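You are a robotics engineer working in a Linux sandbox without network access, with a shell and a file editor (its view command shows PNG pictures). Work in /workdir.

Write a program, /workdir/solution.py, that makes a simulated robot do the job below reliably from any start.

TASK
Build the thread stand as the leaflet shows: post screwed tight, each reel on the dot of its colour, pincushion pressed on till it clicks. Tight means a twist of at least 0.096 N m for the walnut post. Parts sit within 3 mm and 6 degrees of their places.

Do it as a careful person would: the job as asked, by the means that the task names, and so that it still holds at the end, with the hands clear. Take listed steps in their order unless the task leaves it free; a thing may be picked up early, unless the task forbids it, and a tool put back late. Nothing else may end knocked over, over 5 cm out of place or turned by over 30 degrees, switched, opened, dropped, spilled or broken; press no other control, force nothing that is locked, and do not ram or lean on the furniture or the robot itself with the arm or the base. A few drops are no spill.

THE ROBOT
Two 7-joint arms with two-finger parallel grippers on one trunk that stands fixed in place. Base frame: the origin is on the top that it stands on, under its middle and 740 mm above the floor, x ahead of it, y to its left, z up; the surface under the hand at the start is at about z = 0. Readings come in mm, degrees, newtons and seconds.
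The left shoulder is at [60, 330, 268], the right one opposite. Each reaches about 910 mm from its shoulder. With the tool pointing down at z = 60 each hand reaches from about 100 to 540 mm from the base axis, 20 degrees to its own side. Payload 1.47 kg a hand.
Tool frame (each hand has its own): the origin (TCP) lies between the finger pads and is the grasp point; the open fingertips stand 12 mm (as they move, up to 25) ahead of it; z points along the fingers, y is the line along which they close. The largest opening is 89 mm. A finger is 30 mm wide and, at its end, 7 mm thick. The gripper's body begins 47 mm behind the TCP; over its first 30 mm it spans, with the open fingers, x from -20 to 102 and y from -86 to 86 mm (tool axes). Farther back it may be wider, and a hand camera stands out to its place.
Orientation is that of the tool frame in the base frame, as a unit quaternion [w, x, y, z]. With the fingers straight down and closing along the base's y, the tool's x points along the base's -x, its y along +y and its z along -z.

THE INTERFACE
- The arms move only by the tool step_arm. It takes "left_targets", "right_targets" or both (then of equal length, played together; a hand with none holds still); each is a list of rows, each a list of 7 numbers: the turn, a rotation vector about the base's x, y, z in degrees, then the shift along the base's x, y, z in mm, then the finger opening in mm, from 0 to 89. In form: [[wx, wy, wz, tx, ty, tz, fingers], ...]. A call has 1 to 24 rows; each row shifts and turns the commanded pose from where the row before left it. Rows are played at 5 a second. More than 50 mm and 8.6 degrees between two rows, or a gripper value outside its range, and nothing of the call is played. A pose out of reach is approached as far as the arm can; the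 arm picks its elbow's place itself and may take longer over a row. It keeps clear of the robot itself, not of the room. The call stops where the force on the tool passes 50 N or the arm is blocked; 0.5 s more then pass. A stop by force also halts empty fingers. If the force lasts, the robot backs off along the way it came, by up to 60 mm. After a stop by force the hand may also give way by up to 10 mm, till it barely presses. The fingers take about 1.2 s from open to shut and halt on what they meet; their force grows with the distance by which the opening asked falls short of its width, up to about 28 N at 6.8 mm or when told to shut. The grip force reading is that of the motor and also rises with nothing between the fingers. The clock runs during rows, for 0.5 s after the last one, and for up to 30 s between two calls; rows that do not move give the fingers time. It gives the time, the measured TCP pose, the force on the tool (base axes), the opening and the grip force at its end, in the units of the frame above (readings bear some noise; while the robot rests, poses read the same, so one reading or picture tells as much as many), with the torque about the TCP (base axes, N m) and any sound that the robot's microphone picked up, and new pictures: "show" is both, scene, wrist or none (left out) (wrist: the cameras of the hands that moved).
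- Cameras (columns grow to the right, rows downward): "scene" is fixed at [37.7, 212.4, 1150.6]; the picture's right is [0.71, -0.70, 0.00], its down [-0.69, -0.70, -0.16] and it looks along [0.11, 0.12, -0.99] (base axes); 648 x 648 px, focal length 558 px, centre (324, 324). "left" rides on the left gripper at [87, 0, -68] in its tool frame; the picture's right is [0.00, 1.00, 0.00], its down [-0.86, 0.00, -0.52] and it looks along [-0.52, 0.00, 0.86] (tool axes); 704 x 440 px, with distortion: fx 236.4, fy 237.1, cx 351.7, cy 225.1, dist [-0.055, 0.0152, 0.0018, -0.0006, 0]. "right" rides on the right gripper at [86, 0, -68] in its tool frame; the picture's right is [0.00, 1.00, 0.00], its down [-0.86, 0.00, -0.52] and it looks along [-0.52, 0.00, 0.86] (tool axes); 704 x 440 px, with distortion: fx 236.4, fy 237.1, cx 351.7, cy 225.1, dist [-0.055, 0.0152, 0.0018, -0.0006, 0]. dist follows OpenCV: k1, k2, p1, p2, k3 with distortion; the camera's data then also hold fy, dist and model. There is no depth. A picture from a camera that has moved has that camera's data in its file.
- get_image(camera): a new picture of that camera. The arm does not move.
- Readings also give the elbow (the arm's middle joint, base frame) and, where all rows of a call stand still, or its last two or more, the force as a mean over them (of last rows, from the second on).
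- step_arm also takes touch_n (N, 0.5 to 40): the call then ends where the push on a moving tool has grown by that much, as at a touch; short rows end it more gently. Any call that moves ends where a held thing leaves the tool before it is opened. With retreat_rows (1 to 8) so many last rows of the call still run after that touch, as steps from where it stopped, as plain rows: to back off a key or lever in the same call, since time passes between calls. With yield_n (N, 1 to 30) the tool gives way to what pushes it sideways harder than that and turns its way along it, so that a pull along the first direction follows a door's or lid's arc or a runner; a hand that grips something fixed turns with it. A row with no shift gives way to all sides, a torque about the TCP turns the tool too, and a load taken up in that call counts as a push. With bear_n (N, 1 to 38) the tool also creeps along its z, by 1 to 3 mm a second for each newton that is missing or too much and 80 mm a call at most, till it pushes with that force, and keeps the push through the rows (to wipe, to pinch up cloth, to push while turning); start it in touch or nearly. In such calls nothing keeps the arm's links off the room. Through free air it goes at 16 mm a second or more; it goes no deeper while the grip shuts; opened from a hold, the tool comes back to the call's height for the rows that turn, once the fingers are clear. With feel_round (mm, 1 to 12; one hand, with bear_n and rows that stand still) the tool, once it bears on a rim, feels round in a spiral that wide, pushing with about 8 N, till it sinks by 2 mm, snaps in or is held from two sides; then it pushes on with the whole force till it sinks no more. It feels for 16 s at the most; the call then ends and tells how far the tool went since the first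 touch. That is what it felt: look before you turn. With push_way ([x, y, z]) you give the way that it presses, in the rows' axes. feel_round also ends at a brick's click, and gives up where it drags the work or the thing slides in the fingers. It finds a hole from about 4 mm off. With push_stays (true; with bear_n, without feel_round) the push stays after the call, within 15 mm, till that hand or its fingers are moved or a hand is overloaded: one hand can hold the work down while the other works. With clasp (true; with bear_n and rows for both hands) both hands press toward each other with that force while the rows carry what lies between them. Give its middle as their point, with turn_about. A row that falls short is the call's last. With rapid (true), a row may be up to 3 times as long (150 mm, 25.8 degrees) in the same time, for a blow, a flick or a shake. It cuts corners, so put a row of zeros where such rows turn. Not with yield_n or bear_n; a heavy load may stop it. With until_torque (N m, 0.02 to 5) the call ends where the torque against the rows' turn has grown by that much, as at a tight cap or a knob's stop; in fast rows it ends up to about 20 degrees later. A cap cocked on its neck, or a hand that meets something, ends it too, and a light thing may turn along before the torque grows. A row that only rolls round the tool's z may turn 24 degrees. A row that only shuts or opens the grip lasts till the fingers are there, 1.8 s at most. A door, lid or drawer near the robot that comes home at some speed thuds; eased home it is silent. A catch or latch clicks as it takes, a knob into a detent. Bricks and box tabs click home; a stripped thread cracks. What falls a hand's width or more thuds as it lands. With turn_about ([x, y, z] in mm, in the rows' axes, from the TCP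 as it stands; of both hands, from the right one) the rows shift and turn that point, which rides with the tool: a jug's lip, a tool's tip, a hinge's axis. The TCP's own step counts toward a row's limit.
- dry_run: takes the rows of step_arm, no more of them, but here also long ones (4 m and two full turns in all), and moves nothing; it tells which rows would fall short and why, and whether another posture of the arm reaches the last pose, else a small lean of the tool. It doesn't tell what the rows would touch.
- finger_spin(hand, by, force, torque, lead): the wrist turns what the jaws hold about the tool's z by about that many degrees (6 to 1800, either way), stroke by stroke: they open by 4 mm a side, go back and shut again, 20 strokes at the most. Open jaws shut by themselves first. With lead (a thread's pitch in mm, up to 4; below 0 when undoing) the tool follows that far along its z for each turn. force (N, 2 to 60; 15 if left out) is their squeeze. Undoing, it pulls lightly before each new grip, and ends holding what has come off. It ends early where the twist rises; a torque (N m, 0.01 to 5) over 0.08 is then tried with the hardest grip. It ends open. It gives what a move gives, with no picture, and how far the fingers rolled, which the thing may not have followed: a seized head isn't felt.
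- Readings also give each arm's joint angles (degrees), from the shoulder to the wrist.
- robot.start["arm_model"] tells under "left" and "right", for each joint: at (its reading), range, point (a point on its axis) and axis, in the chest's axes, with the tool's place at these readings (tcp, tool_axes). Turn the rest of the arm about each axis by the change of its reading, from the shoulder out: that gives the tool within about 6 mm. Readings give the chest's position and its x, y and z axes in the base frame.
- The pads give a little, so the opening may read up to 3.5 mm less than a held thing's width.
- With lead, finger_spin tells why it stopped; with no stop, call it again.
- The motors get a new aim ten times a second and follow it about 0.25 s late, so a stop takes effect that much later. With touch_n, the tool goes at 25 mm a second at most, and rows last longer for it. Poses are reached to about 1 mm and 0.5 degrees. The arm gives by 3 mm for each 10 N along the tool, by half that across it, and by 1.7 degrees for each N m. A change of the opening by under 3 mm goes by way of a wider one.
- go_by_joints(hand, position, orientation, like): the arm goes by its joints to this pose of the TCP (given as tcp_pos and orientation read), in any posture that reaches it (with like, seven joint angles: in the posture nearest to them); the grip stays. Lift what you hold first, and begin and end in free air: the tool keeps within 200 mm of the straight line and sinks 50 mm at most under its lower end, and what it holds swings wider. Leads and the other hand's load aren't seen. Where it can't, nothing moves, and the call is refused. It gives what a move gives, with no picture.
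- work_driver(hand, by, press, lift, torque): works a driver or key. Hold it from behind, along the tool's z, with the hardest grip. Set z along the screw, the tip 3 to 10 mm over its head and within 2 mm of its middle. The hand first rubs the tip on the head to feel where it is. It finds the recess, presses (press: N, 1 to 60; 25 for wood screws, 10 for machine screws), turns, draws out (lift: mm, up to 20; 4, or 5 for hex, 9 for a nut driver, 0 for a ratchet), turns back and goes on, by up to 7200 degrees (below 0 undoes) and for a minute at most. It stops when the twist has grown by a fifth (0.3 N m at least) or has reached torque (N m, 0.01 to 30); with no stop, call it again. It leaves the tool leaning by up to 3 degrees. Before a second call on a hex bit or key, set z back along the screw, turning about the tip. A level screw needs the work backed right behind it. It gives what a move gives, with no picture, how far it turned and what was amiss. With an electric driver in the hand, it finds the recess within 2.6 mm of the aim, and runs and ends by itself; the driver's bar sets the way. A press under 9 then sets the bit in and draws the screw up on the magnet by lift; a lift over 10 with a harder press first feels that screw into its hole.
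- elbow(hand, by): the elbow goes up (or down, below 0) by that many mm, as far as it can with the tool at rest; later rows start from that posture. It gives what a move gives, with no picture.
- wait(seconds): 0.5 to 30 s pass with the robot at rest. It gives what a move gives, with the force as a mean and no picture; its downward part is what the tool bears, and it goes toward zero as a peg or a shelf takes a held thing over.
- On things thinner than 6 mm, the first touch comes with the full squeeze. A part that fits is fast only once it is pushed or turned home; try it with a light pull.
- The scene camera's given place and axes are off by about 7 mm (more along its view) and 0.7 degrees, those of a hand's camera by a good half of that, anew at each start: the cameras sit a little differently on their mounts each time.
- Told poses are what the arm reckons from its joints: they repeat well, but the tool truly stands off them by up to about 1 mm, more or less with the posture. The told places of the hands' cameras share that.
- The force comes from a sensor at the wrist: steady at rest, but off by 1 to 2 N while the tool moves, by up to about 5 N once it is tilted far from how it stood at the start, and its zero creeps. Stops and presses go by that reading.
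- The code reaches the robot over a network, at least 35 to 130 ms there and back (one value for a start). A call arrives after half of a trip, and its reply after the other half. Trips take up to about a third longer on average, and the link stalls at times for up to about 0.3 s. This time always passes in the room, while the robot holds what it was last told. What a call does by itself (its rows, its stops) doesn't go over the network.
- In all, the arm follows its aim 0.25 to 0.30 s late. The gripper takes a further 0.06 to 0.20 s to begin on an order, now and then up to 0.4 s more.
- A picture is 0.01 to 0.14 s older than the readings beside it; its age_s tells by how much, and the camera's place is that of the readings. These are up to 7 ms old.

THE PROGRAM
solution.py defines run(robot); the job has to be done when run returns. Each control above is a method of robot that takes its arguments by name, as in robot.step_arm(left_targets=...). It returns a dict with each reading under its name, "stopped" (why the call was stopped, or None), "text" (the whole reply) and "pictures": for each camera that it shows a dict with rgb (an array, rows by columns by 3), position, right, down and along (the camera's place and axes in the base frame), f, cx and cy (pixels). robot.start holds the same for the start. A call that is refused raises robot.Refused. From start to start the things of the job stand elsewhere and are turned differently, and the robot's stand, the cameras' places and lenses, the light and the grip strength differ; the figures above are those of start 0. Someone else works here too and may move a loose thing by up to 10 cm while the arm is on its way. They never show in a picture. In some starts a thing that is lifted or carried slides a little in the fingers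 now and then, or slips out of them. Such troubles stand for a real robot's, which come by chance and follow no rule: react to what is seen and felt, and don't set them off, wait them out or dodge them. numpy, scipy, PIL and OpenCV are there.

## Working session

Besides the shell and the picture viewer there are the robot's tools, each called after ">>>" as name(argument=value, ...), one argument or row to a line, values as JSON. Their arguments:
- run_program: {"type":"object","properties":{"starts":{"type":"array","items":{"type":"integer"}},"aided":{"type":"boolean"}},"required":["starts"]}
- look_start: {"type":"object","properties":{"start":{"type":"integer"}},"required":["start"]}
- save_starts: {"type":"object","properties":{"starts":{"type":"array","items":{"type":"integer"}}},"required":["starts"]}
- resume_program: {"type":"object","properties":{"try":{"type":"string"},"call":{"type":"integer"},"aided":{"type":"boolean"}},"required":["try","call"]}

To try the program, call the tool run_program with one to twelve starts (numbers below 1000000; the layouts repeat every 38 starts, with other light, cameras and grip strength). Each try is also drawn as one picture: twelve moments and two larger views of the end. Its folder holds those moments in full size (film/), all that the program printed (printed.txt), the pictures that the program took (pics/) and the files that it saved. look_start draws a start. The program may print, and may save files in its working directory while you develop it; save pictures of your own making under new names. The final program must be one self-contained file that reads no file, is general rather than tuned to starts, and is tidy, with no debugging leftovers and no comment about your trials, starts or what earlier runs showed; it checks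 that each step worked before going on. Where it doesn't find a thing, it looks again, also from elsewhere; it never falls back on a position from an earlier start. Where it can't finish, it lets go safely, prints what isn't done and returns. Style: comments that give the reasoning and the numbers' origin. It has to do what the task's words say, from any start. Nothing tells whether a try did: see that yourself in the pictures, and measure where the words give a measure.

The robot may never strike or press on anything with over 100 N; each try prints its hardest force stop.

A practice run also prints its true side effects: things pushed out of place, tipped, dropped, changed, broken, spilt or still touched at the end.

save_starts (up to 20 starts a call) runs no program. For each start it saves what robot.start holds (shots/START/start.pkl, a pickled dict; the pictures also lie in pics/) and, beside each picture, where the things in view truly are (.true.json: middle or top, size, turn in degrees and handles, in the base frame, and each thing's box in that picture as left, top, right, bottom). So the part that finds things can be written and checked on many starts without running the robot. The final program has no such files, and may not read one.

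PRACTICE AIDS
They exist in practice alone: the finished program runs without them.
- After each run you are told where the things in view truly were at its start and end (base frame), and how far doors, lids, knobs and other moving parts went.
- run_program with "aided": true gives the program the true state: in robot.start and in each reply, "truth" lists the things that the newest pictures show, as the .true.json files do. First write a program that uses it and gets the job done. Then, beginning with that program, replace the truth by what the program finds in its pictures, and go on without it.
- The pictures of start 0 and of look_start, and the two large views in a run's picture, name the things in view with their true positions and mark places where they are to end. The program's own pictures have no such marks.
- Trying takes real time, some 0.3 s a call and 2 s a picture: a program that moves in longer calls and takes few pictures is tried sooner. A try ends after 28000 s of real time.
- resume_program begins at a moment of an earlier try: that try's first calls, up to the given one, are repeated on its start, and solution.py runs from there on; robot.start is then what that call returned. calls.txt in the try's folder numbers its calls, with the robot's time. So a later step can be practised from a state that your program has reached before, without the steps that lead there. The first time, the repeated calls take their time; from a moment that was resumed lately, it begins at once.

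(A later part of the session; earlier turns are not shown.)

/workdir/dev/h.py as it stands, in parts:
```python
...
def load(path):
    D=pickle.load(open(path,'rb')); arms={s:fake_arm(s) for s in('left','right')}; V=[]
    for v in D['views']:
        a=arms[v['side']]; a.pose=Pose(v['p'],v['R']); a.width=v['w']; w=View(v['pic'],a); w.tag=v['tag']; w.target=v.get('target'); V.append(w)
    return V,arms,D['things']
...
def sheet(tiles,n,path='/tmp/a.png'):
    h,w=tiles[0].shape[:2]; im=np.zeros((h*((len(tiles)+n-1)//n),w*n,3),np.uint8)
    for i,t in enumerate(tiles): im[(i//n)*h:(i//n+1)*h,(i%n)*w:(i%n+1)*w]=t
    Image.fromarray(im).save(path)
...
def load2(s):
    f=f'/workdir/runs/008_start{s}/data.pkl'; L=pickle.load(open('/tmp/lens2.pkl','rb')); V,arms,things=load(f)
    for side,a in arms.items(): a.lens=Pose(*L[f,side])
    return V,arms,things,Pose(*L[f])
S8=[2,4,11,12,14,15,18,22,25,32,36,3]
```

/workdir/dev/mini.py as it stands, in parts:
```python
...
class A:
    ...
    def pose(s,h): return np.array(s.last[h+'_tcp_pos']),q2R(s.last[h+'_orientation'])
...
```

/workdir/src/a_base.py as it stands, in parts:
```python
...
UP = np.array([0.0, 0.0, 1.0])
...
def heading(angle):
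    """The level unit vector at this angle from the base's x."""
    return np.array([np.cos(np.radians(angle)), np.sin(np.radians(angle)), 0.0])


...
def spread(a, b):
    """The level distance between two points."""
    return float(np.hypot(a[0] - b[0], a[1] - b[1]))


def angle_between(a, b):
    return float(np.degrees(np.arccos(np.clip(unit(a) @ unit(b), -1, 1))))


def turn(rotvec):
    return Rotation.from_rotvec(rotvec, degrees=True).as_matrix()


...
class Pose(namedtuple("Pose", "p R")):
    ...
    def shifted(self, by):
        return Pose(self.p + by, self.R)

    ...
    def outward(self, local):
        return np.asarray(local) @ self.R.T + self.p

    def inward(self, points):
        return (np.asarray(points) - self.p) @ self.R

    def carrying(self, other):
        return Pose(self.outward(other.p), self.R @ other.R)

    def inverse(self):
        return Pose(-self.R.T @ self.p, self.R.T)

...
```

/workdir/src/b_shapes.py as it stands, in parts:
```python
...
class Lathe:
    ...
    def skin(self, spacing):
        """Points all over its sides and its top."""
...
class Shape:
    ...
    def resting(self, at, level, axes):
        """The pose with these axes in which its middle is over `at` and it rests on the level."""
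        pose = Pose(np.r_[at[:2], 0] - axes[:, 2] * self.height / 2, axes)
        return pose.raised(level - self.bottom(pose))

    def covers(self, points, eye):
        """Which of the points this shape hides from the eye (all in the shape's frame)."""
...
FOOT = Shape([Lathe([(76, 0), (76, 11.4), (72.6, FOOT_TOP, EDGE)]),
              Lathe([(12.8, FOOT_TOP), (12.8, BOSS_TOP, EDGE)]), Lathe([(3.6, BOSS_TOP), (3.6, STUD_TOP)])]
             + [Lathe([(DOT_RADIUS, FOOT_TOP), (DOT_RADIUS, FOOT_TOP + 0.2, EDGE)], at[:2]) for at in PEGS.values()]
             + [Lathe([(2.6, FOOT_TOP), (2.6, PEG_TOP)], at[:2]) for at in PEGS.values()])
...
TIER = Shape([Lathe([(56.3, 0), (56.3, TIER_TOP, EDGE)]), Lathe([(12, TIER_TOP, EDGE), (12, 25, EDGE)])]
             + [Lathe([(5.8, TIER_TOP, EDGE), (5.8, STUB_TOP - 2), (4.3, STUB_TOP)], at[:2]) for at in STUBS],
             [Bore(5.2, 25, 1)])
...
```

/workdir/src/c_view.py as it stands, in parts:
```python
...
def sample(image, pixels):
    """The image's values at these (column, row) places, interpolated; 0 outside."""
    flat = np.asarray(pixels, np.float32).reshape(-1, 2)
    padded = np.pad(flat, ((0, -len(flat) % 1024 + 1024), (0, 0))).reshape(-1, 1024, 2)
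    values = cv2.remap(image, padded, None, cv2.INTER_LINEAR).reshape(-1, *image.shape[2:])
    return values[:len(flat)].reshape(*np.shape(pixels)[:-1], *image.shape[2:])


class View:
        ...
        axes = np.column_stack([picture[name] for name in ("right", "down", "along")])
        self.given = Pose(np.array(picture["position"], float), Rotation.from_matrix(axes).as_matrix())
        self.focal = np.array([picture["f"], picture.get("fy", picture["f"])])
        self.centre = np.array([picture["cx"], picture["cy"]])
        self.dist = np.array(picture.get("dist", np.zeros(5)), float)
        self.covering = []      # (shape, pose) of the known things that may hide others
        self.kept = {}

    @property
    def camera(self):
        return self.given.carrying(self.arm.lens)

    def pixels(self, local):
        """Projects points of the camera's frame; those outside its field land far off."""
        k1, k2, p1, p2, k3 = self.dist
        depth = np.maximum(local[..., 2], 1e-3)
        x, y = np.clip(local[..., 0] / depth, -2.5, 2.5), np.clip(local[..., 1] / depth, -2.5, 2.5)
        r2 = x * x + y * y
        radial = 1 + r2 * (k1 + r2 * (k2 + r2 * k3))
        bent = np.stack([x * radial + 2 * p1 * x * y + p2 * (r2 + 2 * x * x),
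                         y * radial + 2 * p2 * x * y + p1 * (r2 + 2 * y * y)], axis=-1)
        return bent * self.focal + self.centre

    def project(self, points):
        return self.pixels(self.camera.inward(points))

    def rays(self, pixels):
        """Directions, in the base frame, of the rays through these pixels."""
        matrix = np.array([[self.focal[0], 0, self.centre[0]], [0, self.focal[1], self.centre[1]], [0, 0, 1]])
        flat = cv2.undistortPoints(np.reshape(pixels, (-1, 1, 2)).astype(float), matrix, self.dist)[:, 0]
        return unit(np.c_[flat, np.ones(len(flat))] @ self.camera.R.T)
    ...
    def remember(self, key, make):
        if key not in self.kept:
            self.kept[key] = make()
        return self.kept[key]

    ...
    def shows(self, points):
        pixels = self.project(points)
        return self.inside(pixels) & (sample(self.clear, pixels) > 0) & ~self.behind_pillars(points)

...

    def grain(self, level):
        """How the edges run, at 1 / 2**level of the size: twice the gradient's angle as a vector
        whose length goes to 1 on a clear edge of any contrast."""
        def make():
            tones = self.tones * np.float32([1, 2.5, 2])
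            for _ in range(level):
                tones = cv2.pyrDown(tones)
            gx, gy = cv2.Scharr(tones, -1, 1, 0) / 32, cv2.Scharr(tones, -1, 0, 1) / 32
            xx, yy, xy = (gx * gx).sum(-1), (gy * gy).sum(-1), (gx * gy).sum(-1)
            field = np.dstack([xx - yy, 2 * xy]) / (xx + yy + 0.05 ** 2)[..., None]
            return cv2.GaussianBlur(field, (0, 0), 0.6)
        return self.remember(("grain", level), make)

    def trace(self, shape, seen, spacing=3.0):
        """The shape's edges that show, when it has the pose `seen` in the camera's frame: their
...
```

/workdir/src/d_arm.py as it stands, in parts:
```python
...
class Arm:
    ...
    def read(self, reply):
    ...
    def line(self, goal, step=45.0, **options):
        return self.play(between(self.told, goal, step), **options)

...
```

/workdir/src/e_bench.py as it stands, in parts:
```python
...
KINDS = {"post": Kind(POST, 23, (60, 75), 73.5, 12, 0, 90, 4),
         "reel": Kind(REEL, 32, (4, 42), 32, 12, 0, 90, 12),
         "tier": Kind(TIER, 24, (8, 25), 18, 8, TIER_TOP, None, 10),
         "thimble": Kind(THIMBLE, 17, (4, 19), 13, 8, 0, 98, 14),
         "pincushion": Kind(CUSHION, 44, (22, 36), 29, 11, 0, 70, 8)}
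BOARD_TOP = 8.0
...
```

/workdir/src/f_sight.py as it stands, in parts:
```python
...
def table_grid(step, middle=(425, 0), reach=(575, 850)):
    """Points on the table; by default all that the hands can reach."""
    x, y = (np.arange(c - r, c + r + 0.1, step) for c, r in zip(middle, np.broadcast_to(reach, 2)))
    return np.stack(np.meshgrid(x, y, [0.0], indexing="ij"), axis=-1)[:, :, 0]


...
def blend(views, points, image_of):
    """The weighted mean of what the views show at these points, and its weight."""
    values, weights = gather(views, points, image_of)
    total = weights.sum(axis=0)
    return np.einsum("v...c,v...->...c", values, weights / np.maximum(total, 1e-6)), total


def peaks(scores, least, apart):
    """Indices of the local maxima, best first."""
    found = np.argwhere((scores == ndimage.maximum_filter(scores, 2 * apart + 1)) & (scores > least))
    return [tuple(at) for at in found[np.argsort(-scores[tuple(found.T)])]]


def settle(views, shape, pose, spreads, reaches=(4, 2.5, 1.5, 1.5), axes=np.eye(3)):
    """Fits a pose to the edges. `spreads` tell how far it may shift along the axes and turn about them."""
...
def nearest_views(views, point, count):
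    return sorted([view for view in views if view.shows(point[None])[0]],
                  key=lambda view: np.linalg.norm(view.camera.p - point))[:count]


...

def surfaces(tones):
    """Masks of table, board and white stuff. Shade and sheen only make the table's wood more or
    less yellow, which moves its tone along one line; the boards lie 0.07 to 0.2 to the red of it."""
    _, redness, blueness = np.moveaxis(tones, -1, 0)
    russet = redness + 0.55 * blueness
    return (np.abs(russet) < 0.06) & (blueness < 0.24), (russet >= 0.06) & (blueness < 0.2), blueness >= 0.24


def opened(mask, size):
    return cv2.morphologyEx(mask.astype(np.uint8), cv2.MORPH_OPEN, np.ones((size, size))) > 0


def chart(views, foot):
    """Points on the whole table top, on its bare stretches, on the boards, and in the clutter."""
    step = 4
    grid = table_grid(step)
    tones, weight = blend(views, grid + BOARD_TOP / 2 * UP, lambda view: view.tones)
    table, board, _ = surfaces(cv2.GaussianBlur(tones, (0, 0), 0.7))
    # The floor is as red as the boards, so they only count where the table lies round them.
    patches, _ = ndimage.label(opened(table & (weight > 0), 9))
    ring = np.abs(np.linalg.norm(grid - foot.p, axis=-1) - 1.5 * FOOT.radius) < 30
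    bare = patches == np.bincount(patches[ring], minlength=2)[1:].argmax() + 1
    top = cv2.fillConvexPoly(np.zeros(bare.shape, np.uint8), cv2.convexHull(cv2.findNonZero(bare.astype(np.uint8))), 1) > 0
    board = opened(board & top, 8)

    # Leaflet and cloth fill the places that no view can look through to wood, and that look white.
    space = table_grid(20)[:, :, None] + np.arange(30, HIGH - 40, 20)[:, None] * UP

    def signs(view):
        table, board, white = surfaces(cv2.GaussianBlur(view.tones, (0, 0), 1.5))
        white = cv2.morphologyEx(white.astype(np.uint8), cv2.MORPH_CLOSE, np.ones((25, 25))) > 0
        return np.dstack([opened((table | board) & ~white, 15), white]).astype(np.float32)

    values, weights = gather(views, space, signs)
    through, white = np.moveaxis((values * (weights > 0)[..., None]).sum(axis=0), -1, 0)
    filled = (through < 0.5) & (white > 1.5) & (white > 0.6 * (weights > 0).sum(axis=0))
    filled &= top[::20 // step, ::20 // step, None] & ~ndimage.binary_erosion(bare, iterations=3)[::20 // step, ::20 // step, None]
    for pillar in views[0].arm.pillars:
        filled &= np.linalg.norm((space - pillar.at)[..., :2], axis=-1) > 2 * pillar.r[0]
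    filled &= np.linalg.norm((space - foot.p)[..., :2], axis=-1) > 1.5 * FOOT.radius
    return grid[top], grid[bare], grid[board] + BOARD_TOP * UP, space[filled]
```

View /tmp/a.png

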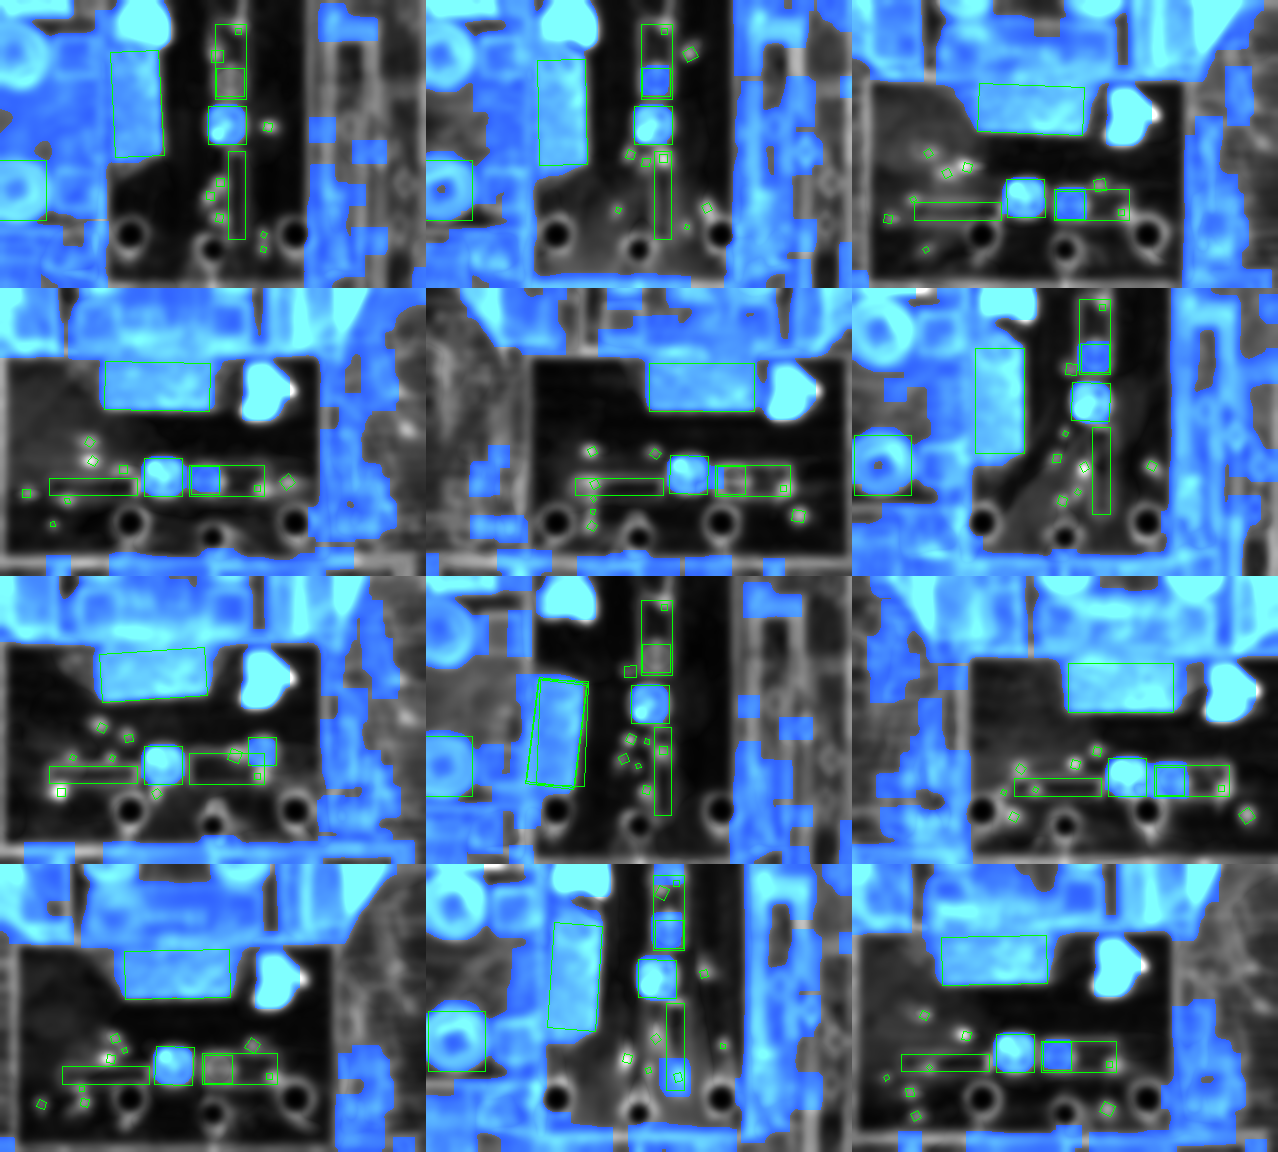

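```bash
cd /workdir && python - <<'EOF'
s=open('/workdir/src/f_sight.py').read()
s=s[:s.index('def surfaces(')]+'''def opened(mask, size):
    return cv2.morphologyEx(mask.astype(np.uint8), cv2.MORPH_OPEN, np.ones((size, size))) > 0


def russet(tones):
    """Shade and sheen only make the table's wood more or less yellow, which moves its tone along
    one line. This is the distance from that line towards red: 0.07 to 0.2 on the boards."""
    return tones[..., 1] + 0.55 * tones[..., 2]


def chart(views, foot):
    """Points on the table top where parts may lie, on its bare stretches, on the boards, and in the clutter."""
    step = 4
    grid = table_grid(step)
    mosaic, weight = blend(views, grid + BOARD_TOP / 2 * UP, lambda view: np.dstack([view.tones, view.texture]))
    hue = russet(cv2.GaussianBlur(mosaic, (0, 0), 0.7))
    # Print and cloth are full of edges, and paler than wood.
    _, _, paleness, edges, _ = np.moveaxis(cv2.GaussianBlur(mosaic, (0, 0), 4), -1, 0)
    distance = np.linalg.norm(grid - foot.p, axis=-1)
    busy = (edges + paleness.clip(0) > 0.25) & (distance > 1.2 * FOOT.radius)
    # The floor is as red as the boards, so the table is outlined first: the wood that joins on to the foot.
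    patches, _ = ndimage.label(opened((np.abs(hue) < 0.06) & (weight > 0) & ~busy & (distance > FOOT.radius), 9))
    bare = patches == np.bincount(patches[distance < 2.5 * FOOT.radius], minlength=2)[1:].argmax() + 1
    outline = cv2.convexHull(cv2.findNonZero(bare.astype(np.uint8)))
    top = cv2.fillConvexPoly(np.zeros(bare.shape, np.uint8), outline, 1) > 0
    # Clutter is what is busy over more than the tier's width. Any of it may be as tall as the leaflet.
    cluttered = opened(opened(busy, 33) & top, 15)
    board = opened((hue >= 0.06) & top & ~cluttered & (distance > FOOT.radius), 9)
    clutter = grid[::6, ::6][cluttered[::6, ::6]][:, None] + np.linspace(20, 265, 8)[:, None] * UP
    open_top = ndimage.binary_dilation(top, iterations=5) & ~ndimage.binary_dilation(cluttered, iterations=3)
    return grid[open_top], grid[bare], grid[board] + BOARD_TOP * UP, clutter.reshape(-1, 3)


def resting_axes(kind):
    """The ways in which a part of this kind can come to rest."""
    form = KINDS[kind]
    if kind == "tier":
        return [turn(yaw * UP) for yaw in range(0, 180, 15)]
    full_turn = 180 if kind == "reel" else 360
    fallen = [turn(form.lying * heading(azimuth)) for azimuth in range(0, full_turn, 10 if kind == "post" else 20)]
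    return [np.eye(3)] + fallen + ([turn([180, 0, 0])] if kind in ("thimble", "pincushion") else [])


def agreement(views, shape, pose, shifts, step):
    """For each shift of the pose, how well the edges in the views run along its outline (-1 to 1)."""
    total, count = np.zeros(len(shifts)), 0
    for view in views:
        middle = shape.middle(pose)
        scale = view.focal[0] / np.linalg.norm(view.camera.p - middle)
        level = int(np.clip(np.log2(step * scale / 0.9), 0, 3))
        spacing = max(1.5 * 2 ** level, scale * (shape.radius + shape.height / 2) / 9)
        _, pixels, normals = view.trace(shape, view.camera.inverse().carrying(pose), spacing)
        if len(pixels) >= 10:
            places = pixels + (view.project(middle + shifts) - view.project(middle))[:, None]
            ways = np.c_[normals[:, 0] ** 2 - normals[:, 1] ** 2, 2 * normals[:, 0] * normals[:, 1]]
            total += (sample(view.grain(level), places / 2 ** level) * ways).sum(axis=2).mean(axis=1)
            count += 1
    return total / max(count, 1)


def paint(views, shape, pose, lowest, highest):
    """The tones that the views show on this band of the shape."""
    band = shape.skin[(shape.skin[:, 2] >= lowest) & (shape.skin[:, 2] <= highest)]
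    tones = [np.zeros((0, 3))]
    for view in views:
        points = pose.outward(band[~shape.covers(band, pose.inward(view.camera.p))])
        tones.append(sample(view.tones, view.project(points[view.shows(points)])))
    return np.vstack(tones)
'''
open('/workdir/src/f_sight.py','w').write(s)
s=open('/workdir/src/c_view.py').read()
s=s.replace('''    def grain(self, level):''','''    @property
    def texture(self):
        """How full of edges each neighbourhood is, and how many of them run across the others:
        the latter is high on small things and nil on wood grain and straight rims."""
        def make():
            tones = cv2.GaussianBlur(self.tones * np.float32([1, 2.5, 2]), (0, 0), 1)
            gx, gy = cv2.Scharr(tones, -1, 1, 0) / 32, cv2.Scharr(tones, -1, 0, 1) / 32
            squared = gx * gx + gy * gy
            xx, yy, xy = (cv2.GaussianBlur((a * b).sum(-1) / (squared.sum(-1) + 0.04 ** 2), (0, 0), 4)
                          for a, b in ((gx, gx), (gy, gy), (gx, gy)))
            edges = cv2.GaussianBlur(squared[..., 0] / (squared[..., 0] + 0.06 ** 2), (0, 0), 5)
            return np.dstack([edges, xx + yy - np.hypot(xx - yy, 2 * xy)])
        return self.remember("texture", make)

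    def grain(self, level):''')
open('/workdir/src/c_view.py','w').write(s)
EOF
cat > dev/t5.py <<'EOF'
from h import *
import time
tiles=[]
for s in map(int,sys.argv[1:]):
    V,arms,things,foot=load2(s); t0=time.time()
    top,bare,board,cl=chart(V,foot)
    im=np.zeros((288,426,3),np.uint8); ix=lambda p:(((p[:,0]+150)/4).astype(int),((p[:,1]+850)/4).astype(int))
    im[ix(top)]=60; im[ix(bare)]=(120,110,60); im[ix(board)]=(160,40,20)
    for p in cl[np.argsort(cl[:,2])]: cv2.circle(im,(int((p[1]+850)/4),int((p[0]+150)/4)),1,(int(p[2]*.9),int(p[2]*.9),255),-1)
    g=table_grid(4); c,w=blend(V,g+22*UP,lambda v:v.texture); c=cv2.GaussianBlur(c[...,1],(0,0),1.5); m=np.zeros(c.shape,bool); m[ix(top)]=1
    pk=[k for k in peaks(c,0.12,4) if m[k] and spread(g[k],foot.p)>76]; o=[]
    for k in pk: cv2.circle(im,(int(k[1]),int(k[0])),2,(255,0,255),-1)
    for t in things:
        q=np.array(t['centre']); sz=t['size']; R=turn([0,0,t['yaw']])
        if t['name'].split()[-1] in KINDS:
            d=[spread(g[k],q) for k in pk]; i=np.argmin(d); o.append(f"{t['name'].split()[-1][:2]} {d[i]:.0f}/{c[pk[i]]:.2f}/#{i}")
        q=[q+R@[a*sz[0]/2,b*sz[1]/2,0] for a,b in((1,1),(1,-1),(-1,-1),(-1,1))]; cv2.polylines(im,[np.int32([((p[1]+850)/4,(p[0]+150)/4) for p in q])],True,(0,255,0),1)
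    print(s,round(time.time()-t0,1),len(cl),len(pk),*o)
    tiles+=[im[::-1,::-1]]
sheet(tiles,3)
EOF
cd dev; python t5.py 2 4 11 12 14 15 18 22 25 32 36 3
```

```text
2 5.0 872 76 re 5/0.50/#5 re 18/0.39/#14 re 5/0.46/#7 re 13/0.38/#15 ti 4/0.43/#12 th 6/0.57/#0 th 4/0.55/#1 po 5/0.49/#6 pi 14/0.50/#4
4 4.8 864 69 re 16/0.44/#8 re 16/0.42/#10 re 4/0.60/#1 re 10/0.41/#11 ti 8/0.42/#9 th 9/0.53/#4 th 9/0.52/#5 po 9/0.53/#3 pi 10/0.48/#6
11 4.5 1952 97 re 6/0.48/#5 re 11/0.39/#15 re 4/0.56/#2 re 9/0.50/#4 ti 6/0.46/#6 th 12/0.44/#9 th 0/0.45/#8 po 8/0.57/#1 pi 21/0.39/#16
12 4.4 1872 77 re 14/0.43/#11 re 6/0.44/#10 re 9/0.51/#5 re 7/0.58/#0 ti 8/0.43/#12 th 3/0.49/#7 th 11/0.44/#8 pi 16/0.56/#1 po 1/0.54/#3
14 4.3 1840 90 re 14/0.36/#15 re 5/0.50/#6 re 4/0.48/#9 re 7/0.48/#8 ti 40/0.45/#10 th 6/0.54/#3 th 7/0.53/#4 po 3/0.56/#1 pi 11/0.52/#5
15 5.5 1160 42 re 2/0.50/#6 re 12/0.44/#9 re 267/0.48/#7 re 8/0.48/#7 ti 7/0.43/#10 th 3/0.55/#4 th 3/0.55/#2 po 8/0.55/#3 pi 11/0.45/#8
18 5.3 1912 100 re 15/0.54/#6 re 19/0.43/#17 re 16/0.44/#14 ti 6/0.53/#8 th 7/0.55/#4 th 5/0.56/#3 po 5/0.57/#1 pi 21/0.50/#10 re 10/0.57/#2
22 4.5 1568 62 re 8/0.47/#6 re 6/0.40/#12 re 7/0.48/#4 re 8/0.38/#14 ti 4/0.40/#10 th 2/0.51/#3 th 4/0.52/#1 po 5/0.51/#2 pi 10/0.30/#21
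25 3.5 2376 71 re 17/0.50/#6 re 9/0.54/#4 re 6/0.31/#13 re 14/0.43/#8 ti 107/0.22/#28 th 3/0.55/#2 th 13/0.54/#3 po 9/0.52/#5 pi 8/0.55/#1
32 4.9 1872 85 re 25/0.47/#5 re 7/0.43/#9 re 8/0.60/#0 re 8/0.51/#4 ti 7/0.43/#10 th 9/0.51/#3 th 9/0.45/#6 po 4/0.55/#1 pi 15/0.41/#11
36 5.6 808 25 re 15/0.52/#4 re 179/0.29/#11 re 121/0.53/#2 re 20/0.53/#3 ti 71/0.25/#13 th 230/0.13/#23 th 6/0.53/#2 po 86/0.46/#5 pi 21/0.46/#5
3 5.6 1888 89 re 3/0.50/#4 re 14/0.44/#12 re 5/0.49/#5 re 19/0.44/#9 ti 4/0.45/#7 th 2/0.42/#15 th 3/0.59/#0 po 5/0.53/#3 pi 6/0.54/#1
```

View /tmp/a.png

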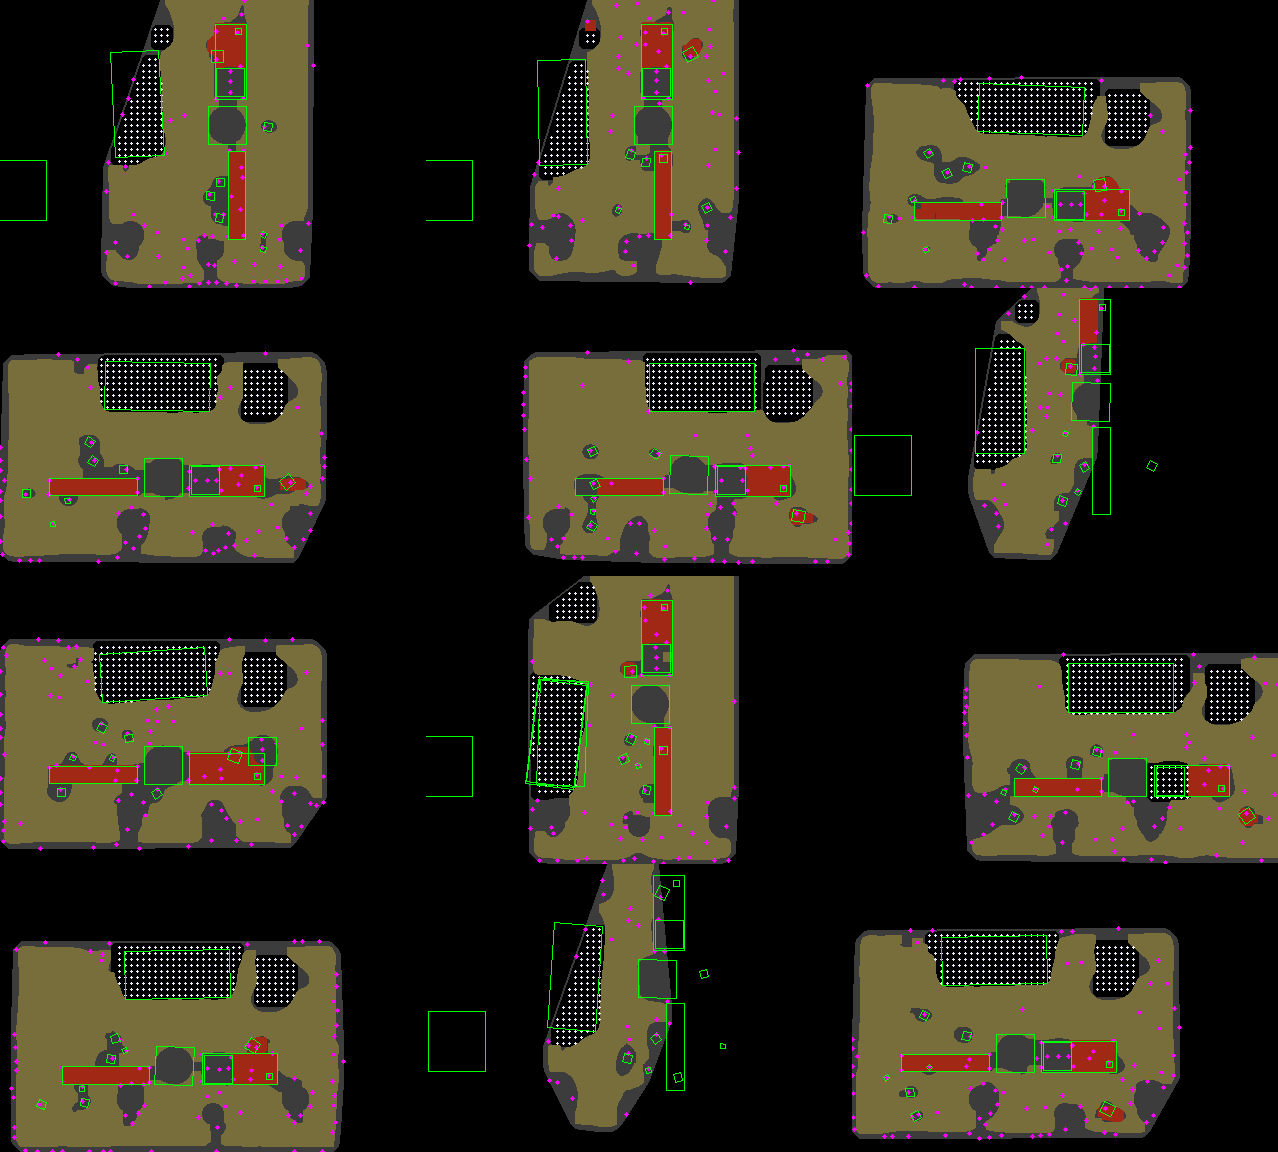

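```bash
cd /workdir && python - <<'EOF'
s=open('/workdir/src/f_sight.py').read()
a=s.index('    bare = patches =='); b=s.index('    board = opened(')
s=s[:a]+'''    bare = np.isin(patches, patches[distance < 2.5 * FOOT.radius]) & (patches > 0)
    corners = cv2.boxPoints(cv2.minAreaRect(cv2.findNonZero(bare.astype(np.uint8))))
    top = cv2.fillConvexPoly(np.zeros(bare.shape, np.uint8), corners.round().astype(np.int32), 1) > 0
    # Clutter is what is busy over far more than the tier's area. Any of it may be as tall as the leaflet.
    blots, _ = ndimage.label(opened(busy & top, 22))
    cluttered = (np.bincount(blots.ravel())[blots] * step ** 2 > 8 * TIER.radius ** 2) & (blots > 0)
'''+s[b:]
open('/workdir/src/f_sight.py','w').write(s)
EOF
cat > dev/t7.py <<'EOF'
from h import *
import time
for s in map(int,sys.argv[1:]):
    V,arms,things,foot=load2(s); t0=time.time()
    top,bare,board,cl=chart(V,foot)
    g=table_grid(4); c,w=blend(V,g+22*UP,lambda v:v.texture); c=cv2.GaussianBlur(c[...,1],(0,0),1.5); T=cKDTree(top); Bd=cKDTree(board)
    seeds=[g[k] for k in peaks(c,0.22,4) if T.query(g[k])[0]<3 and spread(g[k],foot.p)>76]
    parts=[t for t in things if t['name'].split()[-1] in KINDS]; R=[]
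    for q in seeds:
        vs=nearest_views(V,q+20*UP,3)
        for kind,form in KINDS.items():
            sh=table_grid(3,(0,0),27).reshape(-1,3) if kind!='tier' else table_grid(4,(0,0),44).reshape(-1,3); best=(-1,)
            for level in ([0,8] if Bd.query(q)[0]<70 else [0]):
                for i,ax in enumerate(resting_axes(kind)):
                    p=form.shape.resting(q,level,ax); sc=agreement(vs,form.shape,p,sh,3 if kind!='tier' else 4); j=sc.argmax()
                    if sc[j]>best[0]: best=(sc[j],p.shifted(sh[j]),i)
            if len(best)<2: continue
            p,sup=settle(vs,form.shape,best[1],[3,3,1.5,3,3,6]); sc=agreement(vs,form.shape,p,np.zeros((1,3)),1)[0]
            m=form.shape.middle(p); t=min(parts,key=lambda t:spread(t['centre'],m)); d=spread(t['centre'],m)
            band={'reel':(8,34),'pincushion':(20,44),'post':(20,70),'thimble':(19,22) if best[2]==0 else (0,22),'tier':(0,25)}[kind]
            tn=paint(vs,form.shape,p,*band)
            R.append(dict(s=s,kind=kind,coarse=best[0],sc=sc,sup=sup,i=best[2],near=t['name'].split()[-1],d=d,dz=m[2]-t['centre'][2],tilt=t['tilt'],lean=angle_between(p.axis,UP),m=m,tone=np.median(tn,axis=0) if len(tn) else np.zeros(3),hi=np.percentile(tn[:,2],75) if len(tn) else 0))
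    pickle.dump(R,open(f'/tmp/R{s}.pkl','wb')); print(s,len(seeds),len(cl),round(time.time()-t0))
EOF
cd dev; export OMP_NUM_THREADS=1; (python t7.py 2 4 11 12 14 15 & python t7.py 18 22 25 32 36 3; wait)
cat > t8.py <<'EOF'
from h import *
R=sum([pickle.load(open(f'/tmp/R{s}.pkl','rb')) for s in S8],[])
for kind in KINDS:
    good={}
    for r in R:
        if r['kind']==kind==r['near'] and r['d']<12:
            k=(r['s'],*np.round(r['m'][:2]/25))
            if k not in good or r['sc']>good[k]['sc']: good[k]=r
    good=sorted(good.values(),key=lambda r:r['sc']); f=lambda r:f"s{r['s']} c{r['coarse']:.2f} sc{r['sc']:.2f} sup{r['sup']:.2f} i{r['i']} {r['near'][:3]} d{r['d']:.1f} dz{r['dz']:.1f} lean{r['lean']:.0f}/{r['tilt']} {r['tone']} {r['hi']:.2f}"
    print('==',kind,len(good),'median',np.median([r['sc'] for r in good]))
    for r in good[:5]: print('  +',f(r))
    seen=set()
    for r in sorted([r for r in R if r['kind']==kind and (r['near']!=kind or r['d']>12)],key=lambda r:-r['sc']):
        k=(r['s'],*np.round(r['m'][:2]/25))
        if k in seen: continue
        seen.add(k)
        if len(seen)<=4: print('  -',f(r))
    for r in sorted([r for r in R if r['kind']==kind and r['d']>(60)],key=lambda r:-r['sc'])[:2]: print('  0',f(r),r['m'].round())
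EOF
python t8.py
```

```text
18 57 1984 75
22 33 1840 45
25 36 2088 43
32 40 1984 58
36 40 2032 58
3 48 1984 62
2 37 2048 53
4 33 1992 52
11 52 2064 74
12 54 1992 77
14 47 2000 55
15 37 1856 53
== post 12 median 0.5894746474086099
  + s4 c0.40 sc0.44 sup0.43 i0 pos d4.8 dz-8.7 lean2/0 [-1.04  0.31 -0.24] -0.19
  + s36 c0.39 sc0.48 sup0.45 i0 pos d5.7 dz-8.6 lean1/0 [-0.96  0.32 -0.25] -0.18
  + s22 c0.41 sc0.51 sup0.57 i0 pos d1.2 dz0.8 lean0/0 [-0.88  0.18 -0.18] -0.07
  + s15 c0.51 sc0.53 sup0.69 i0 pos d0.7 dz-1.5 lean1/0 [-0.9   0.25 -0.15] -0.08
  + s12 c0.47 sc0.56 sup0.60 i0 pos d1.8 dz0.7 lean2/0 [-1.06  0.26 -0.2 ] -0.08
  - s32 c0.47 sc0.39 sup0.28 i0 ree d15.3 dz34.5 lean4/0 [-0.35  0.13 -0.  ] 0.21
  - s32 c0.41 sc0.36 sup0.21 i0 ree d9.3 dz34.3 lean1/0 [ 0.06 -0.09  0.25] 0.56
  - s11 c0.36 sc0.36 sup0.32 i35 pos d96.7 dz-53.0 lean90/0 [-1.04  0.18 -0.12] 0.23
  - s4 c0.39 sc0.35 sup0.27 i0 ree d10.3 dz34.3 lean3/0 [-0.52  0.13 -0.06] 0.18
  0 s11 c0.36 sc0.36 sup0.32 i35 pos d96.7 dz-53.0 lean90/0 [-1.04  0.18 -0.12] 0.23 [ 119. -316.   11.]
  0 s3 c0.36 sc0.33 sup0.53 i1 pos d537.9 dz-51.6 lean91/0 [-1.25  0.18 -0.08] -0.02 [ 739. -189.   12.]
== reel 48 median 0.6697055282934248
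  + s2 c0.32 sc0.37 sup0.57 i1 ree d0.6 dz1.7 lean91/90 [ 0.06 -0.03 -0.1 ] -0.03
  + s25 c0.39 sc0.41 sup0.52 i0 ree d1.9 dz0.1 lean3/0 [-0.76  0.16 -0.32] -0.21
  + s3 c0.40 sc0.47 sup0.59 i0 ree d0.8 dz0.8 lean0/0 [-0.27  0.05 -0.21] 0.06
  + s11 c0.48 sc0.54 sup0.62 i0 ree d2.4 dz0.7 lean1/0 [ 0.03 -0.03  0.06] 0.14
  + s12 c0.56 sc0.56 sup0.66 i0 ree d1.9 dz0.6 lean1/0 [-0.19  0.04 -0.18] 0.13
  - s25 c0.45 sc0.43 sup0.33 i0 pin d2.6 dz8.7 lean5/0 [-0.87  0.78 -0.02] 0.05
  - s32 c0.33 sc0.41 sup0.24 i0 pos d5.2 dz-36.2 lean3/0 [-0.68  0.22 -0.26] -0.06
  - s15 c0.31 sc0.38 sup0.47 i5 ree d223.6 dz-5.0 lean90/0 [-0.17  0.11 -0.16] -0.09
  - s32 c0.43 sc0.38 sup0.26 i5 pin d6.2 dz3.1 lean92/0 [-0.33  0.55  0.03] 0.06
  0 s15 c0.31 sc0.38 sup0.47 i5 ree d223.6 dz-5.0 lean90/0 [-0.17  0.11 -0.16] -0.09 [-72.  39.  16.]
  0 s36 c0.31 sc0.36 sup0.39 i5 thi d250.9 dz5.8 lean89/0 [ 0.45 -0.   -0.  ] 0.04 [-71.   9.  17.]
== tier 16 median 0.7513716317608066
  + s4 c0.28 sc0.20 sup0.27 i0 tie d7.7 dz-9.3 lean0/0 [ 0.05 -0.04  0.06] 0.14
  + s2 c0.26 sc0.21 sup0.23 i0 tie d8.5 dz-9.6 lean1/0 [ 0.11 -0.05  0.11] 0.14
  + s15 c0.29 sc0.23 sup0.23 i10 tie d9.4 dz-8.1 lean2/0 [ 0.15 -0.07  0.11] 0.16
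  + s14 c0.31 sc0.25 sup0.23 i7 tie d8.6 dz-8.2 lean3/0 [-0.09 -0.   -0.03] 0.08
  + s18 c0.51 sc0.68 sup0.78 i0 tie d0.8 dz0.7 lean7/7 [ 0.08 -0.05  0.13] 0.18
  - s18 c0.27 sc0.33 sup0.33 i4 ree d113.3 dz0.8 lean6/0 [-0.39 -0.03  0.18] 0.35
  - s14 c0.26 sc0.31 sup0.30 i10 tie d170.3 dz-8.2 lean10/0 [-0.44  0.02  0.09] 0.17
  - s3 c0.30 sc0.28 sup0.23 i2 thi d252.5 dz-6.4 lean5/0 [-0.13 -0.02  0.14] 0.32
  - s12 c0.27 sc0.27 sup0.19 i11 ree d210.4 dz-6.9 lean2/0 [-0.13 -0.01  0.08] 0.28
  0 s18 c0.27 sc0.33 sup0.33 i4 ree d113.3 dz0.8 lean6/0 [-0.39 -0.03  0.18] 0.35 [ 78. 327.  22.]
  0 s14 c0.26 sc0.31 sup0.30 i10 tie d170.3 dz-8.2 lean10/0 [-0.44  0.02  0.09] 0.17 [  64. -335.   13.]
== thimble 24 median 0.5012011826655807
  + s11 c0.34 sc0.34 sup0.50 i0 thi d1.7 dz9.7 lean1/90 [-0.16  0.02 -0.02] 0.12
  + s25 c0.33 sc0.35 sup0.55 i0 thi d4.5 dz0.6 lean1/0 [-0.16 -0.02  0.09] 0.22
  + s25 c0.39 sc0.36 sup0.58 i0 thi d1.7 dz0.1 lean2/0 [ 0.09 -0.08  0.26] 0.33
  + s32 c0.37 sc0.37 sup0.53 i15 thi d1.9 dz0.7 lean98/90 [-0.24 -0.    0.05] 0.13
  + s12 c0.34 sc0.37 sup0.55 i15 thi d2.9 dz0.6 lean98/90 [-0.27 -0.    0.07] 0.21
  - s32 c0.51 sc0.51 sup0.53 i19 pos d3.4 dz-45.8 lean177/0 [-1.04  0.34 -0.44] -0.25
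  - s2 c0.53 sc0.48 sup0.36 i0 ree d3.9 dz-9.8 lean1/0 [-1.07  0.93 -0.33] -0.29
  - s2 c0.45 sc0.47 sup0.70 i14 thi d141.6 dz-2.5 lean98/0 [-0.24  0.1  -0.18] -0.07
  - s2 c0.43 sc0.45 sup0.43 i0 pos d2.3 dz-45.5 lean1/0 [-1.34  0.34 -0.27] -0.25
  0 s2 c0.45 sc0.47 sup0.70 i14 thi d141.6 dz-2.5 lean98/0 [-0.24  0.1  -0.18] -0.07 [ -14. -340.    9.]
  0 s4 c0.40 sc0.42 sup0.56 i14 thi d185.6 dz-2.3 lean98/0 [-0.06  0.05 -0.09] 0.05 [ -13. -342.    9.]
== pincushion 12 median 0.7526870470306403
  + s2 c0.63 sc0.69 sup0.68 i0 pin d2.9 dz-0.3 lean4/0 [-0.25  0.32  0.04] 0.11
  + s3 c0.67 sc0.72 sup0.62 i0 pin d0.7 dz0.1 lean1/0 [-0.35  0.26  0.04] 0.10
  + s32 c0.72 sc0.73 sup0.51 i0 pin d1.1 dz1.2 lean2/0 [-0.22  0.25  0.05] 0.10
  + s18 c0.63 sc0.74 sup0.73 i0 pin d0.7 dz0.5 lean1/0 [-0.47  0.35  0.05] 0.17
  + s36 c0.53 sc0.74 sup0.67 i0 pin d1.2 dz1.3 lean4/0 [-0.07  0.25  0.18] 0.22
  - s36 c0.32 sc0.46 sup0.34 i14 pin d33.4 dz-11.7 lean70/0 [-0.22  0.26  0.14] 0.21
  - s4 c0.30 sc0.43 sup0.36 i18 pos d11.1 dz-43.7 lean71/0 [-0.97  0.32 -0.24] -0.14
  - s15 c0.39 sc0.43 sup0.41 i5 ree d8.6 dz-0.1 lean71/0 [ 0.12 -0.03  0.1 ] 0.20
  - s15 c0.45 sc0.42 sup0.28 i15 ree d6.9 dz-0.5 lean69/0 [ 0.24 -0.09  0.25] 0.30
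  0 s4 c0.37 sc0.35 sup0.36 i2 ree d176.5 dz-1.5 lean70/0 [ 0.21 -0.1   0.27] 0.30 [  15. -356.   20.]
  0 s36 c0.36 sc0.34 sup0.31 i1 ree d240.6 dz-9.0 lean70/0 [ 0.64 -0.08  0.23] 0.26 [  17. -355.   20.]
```

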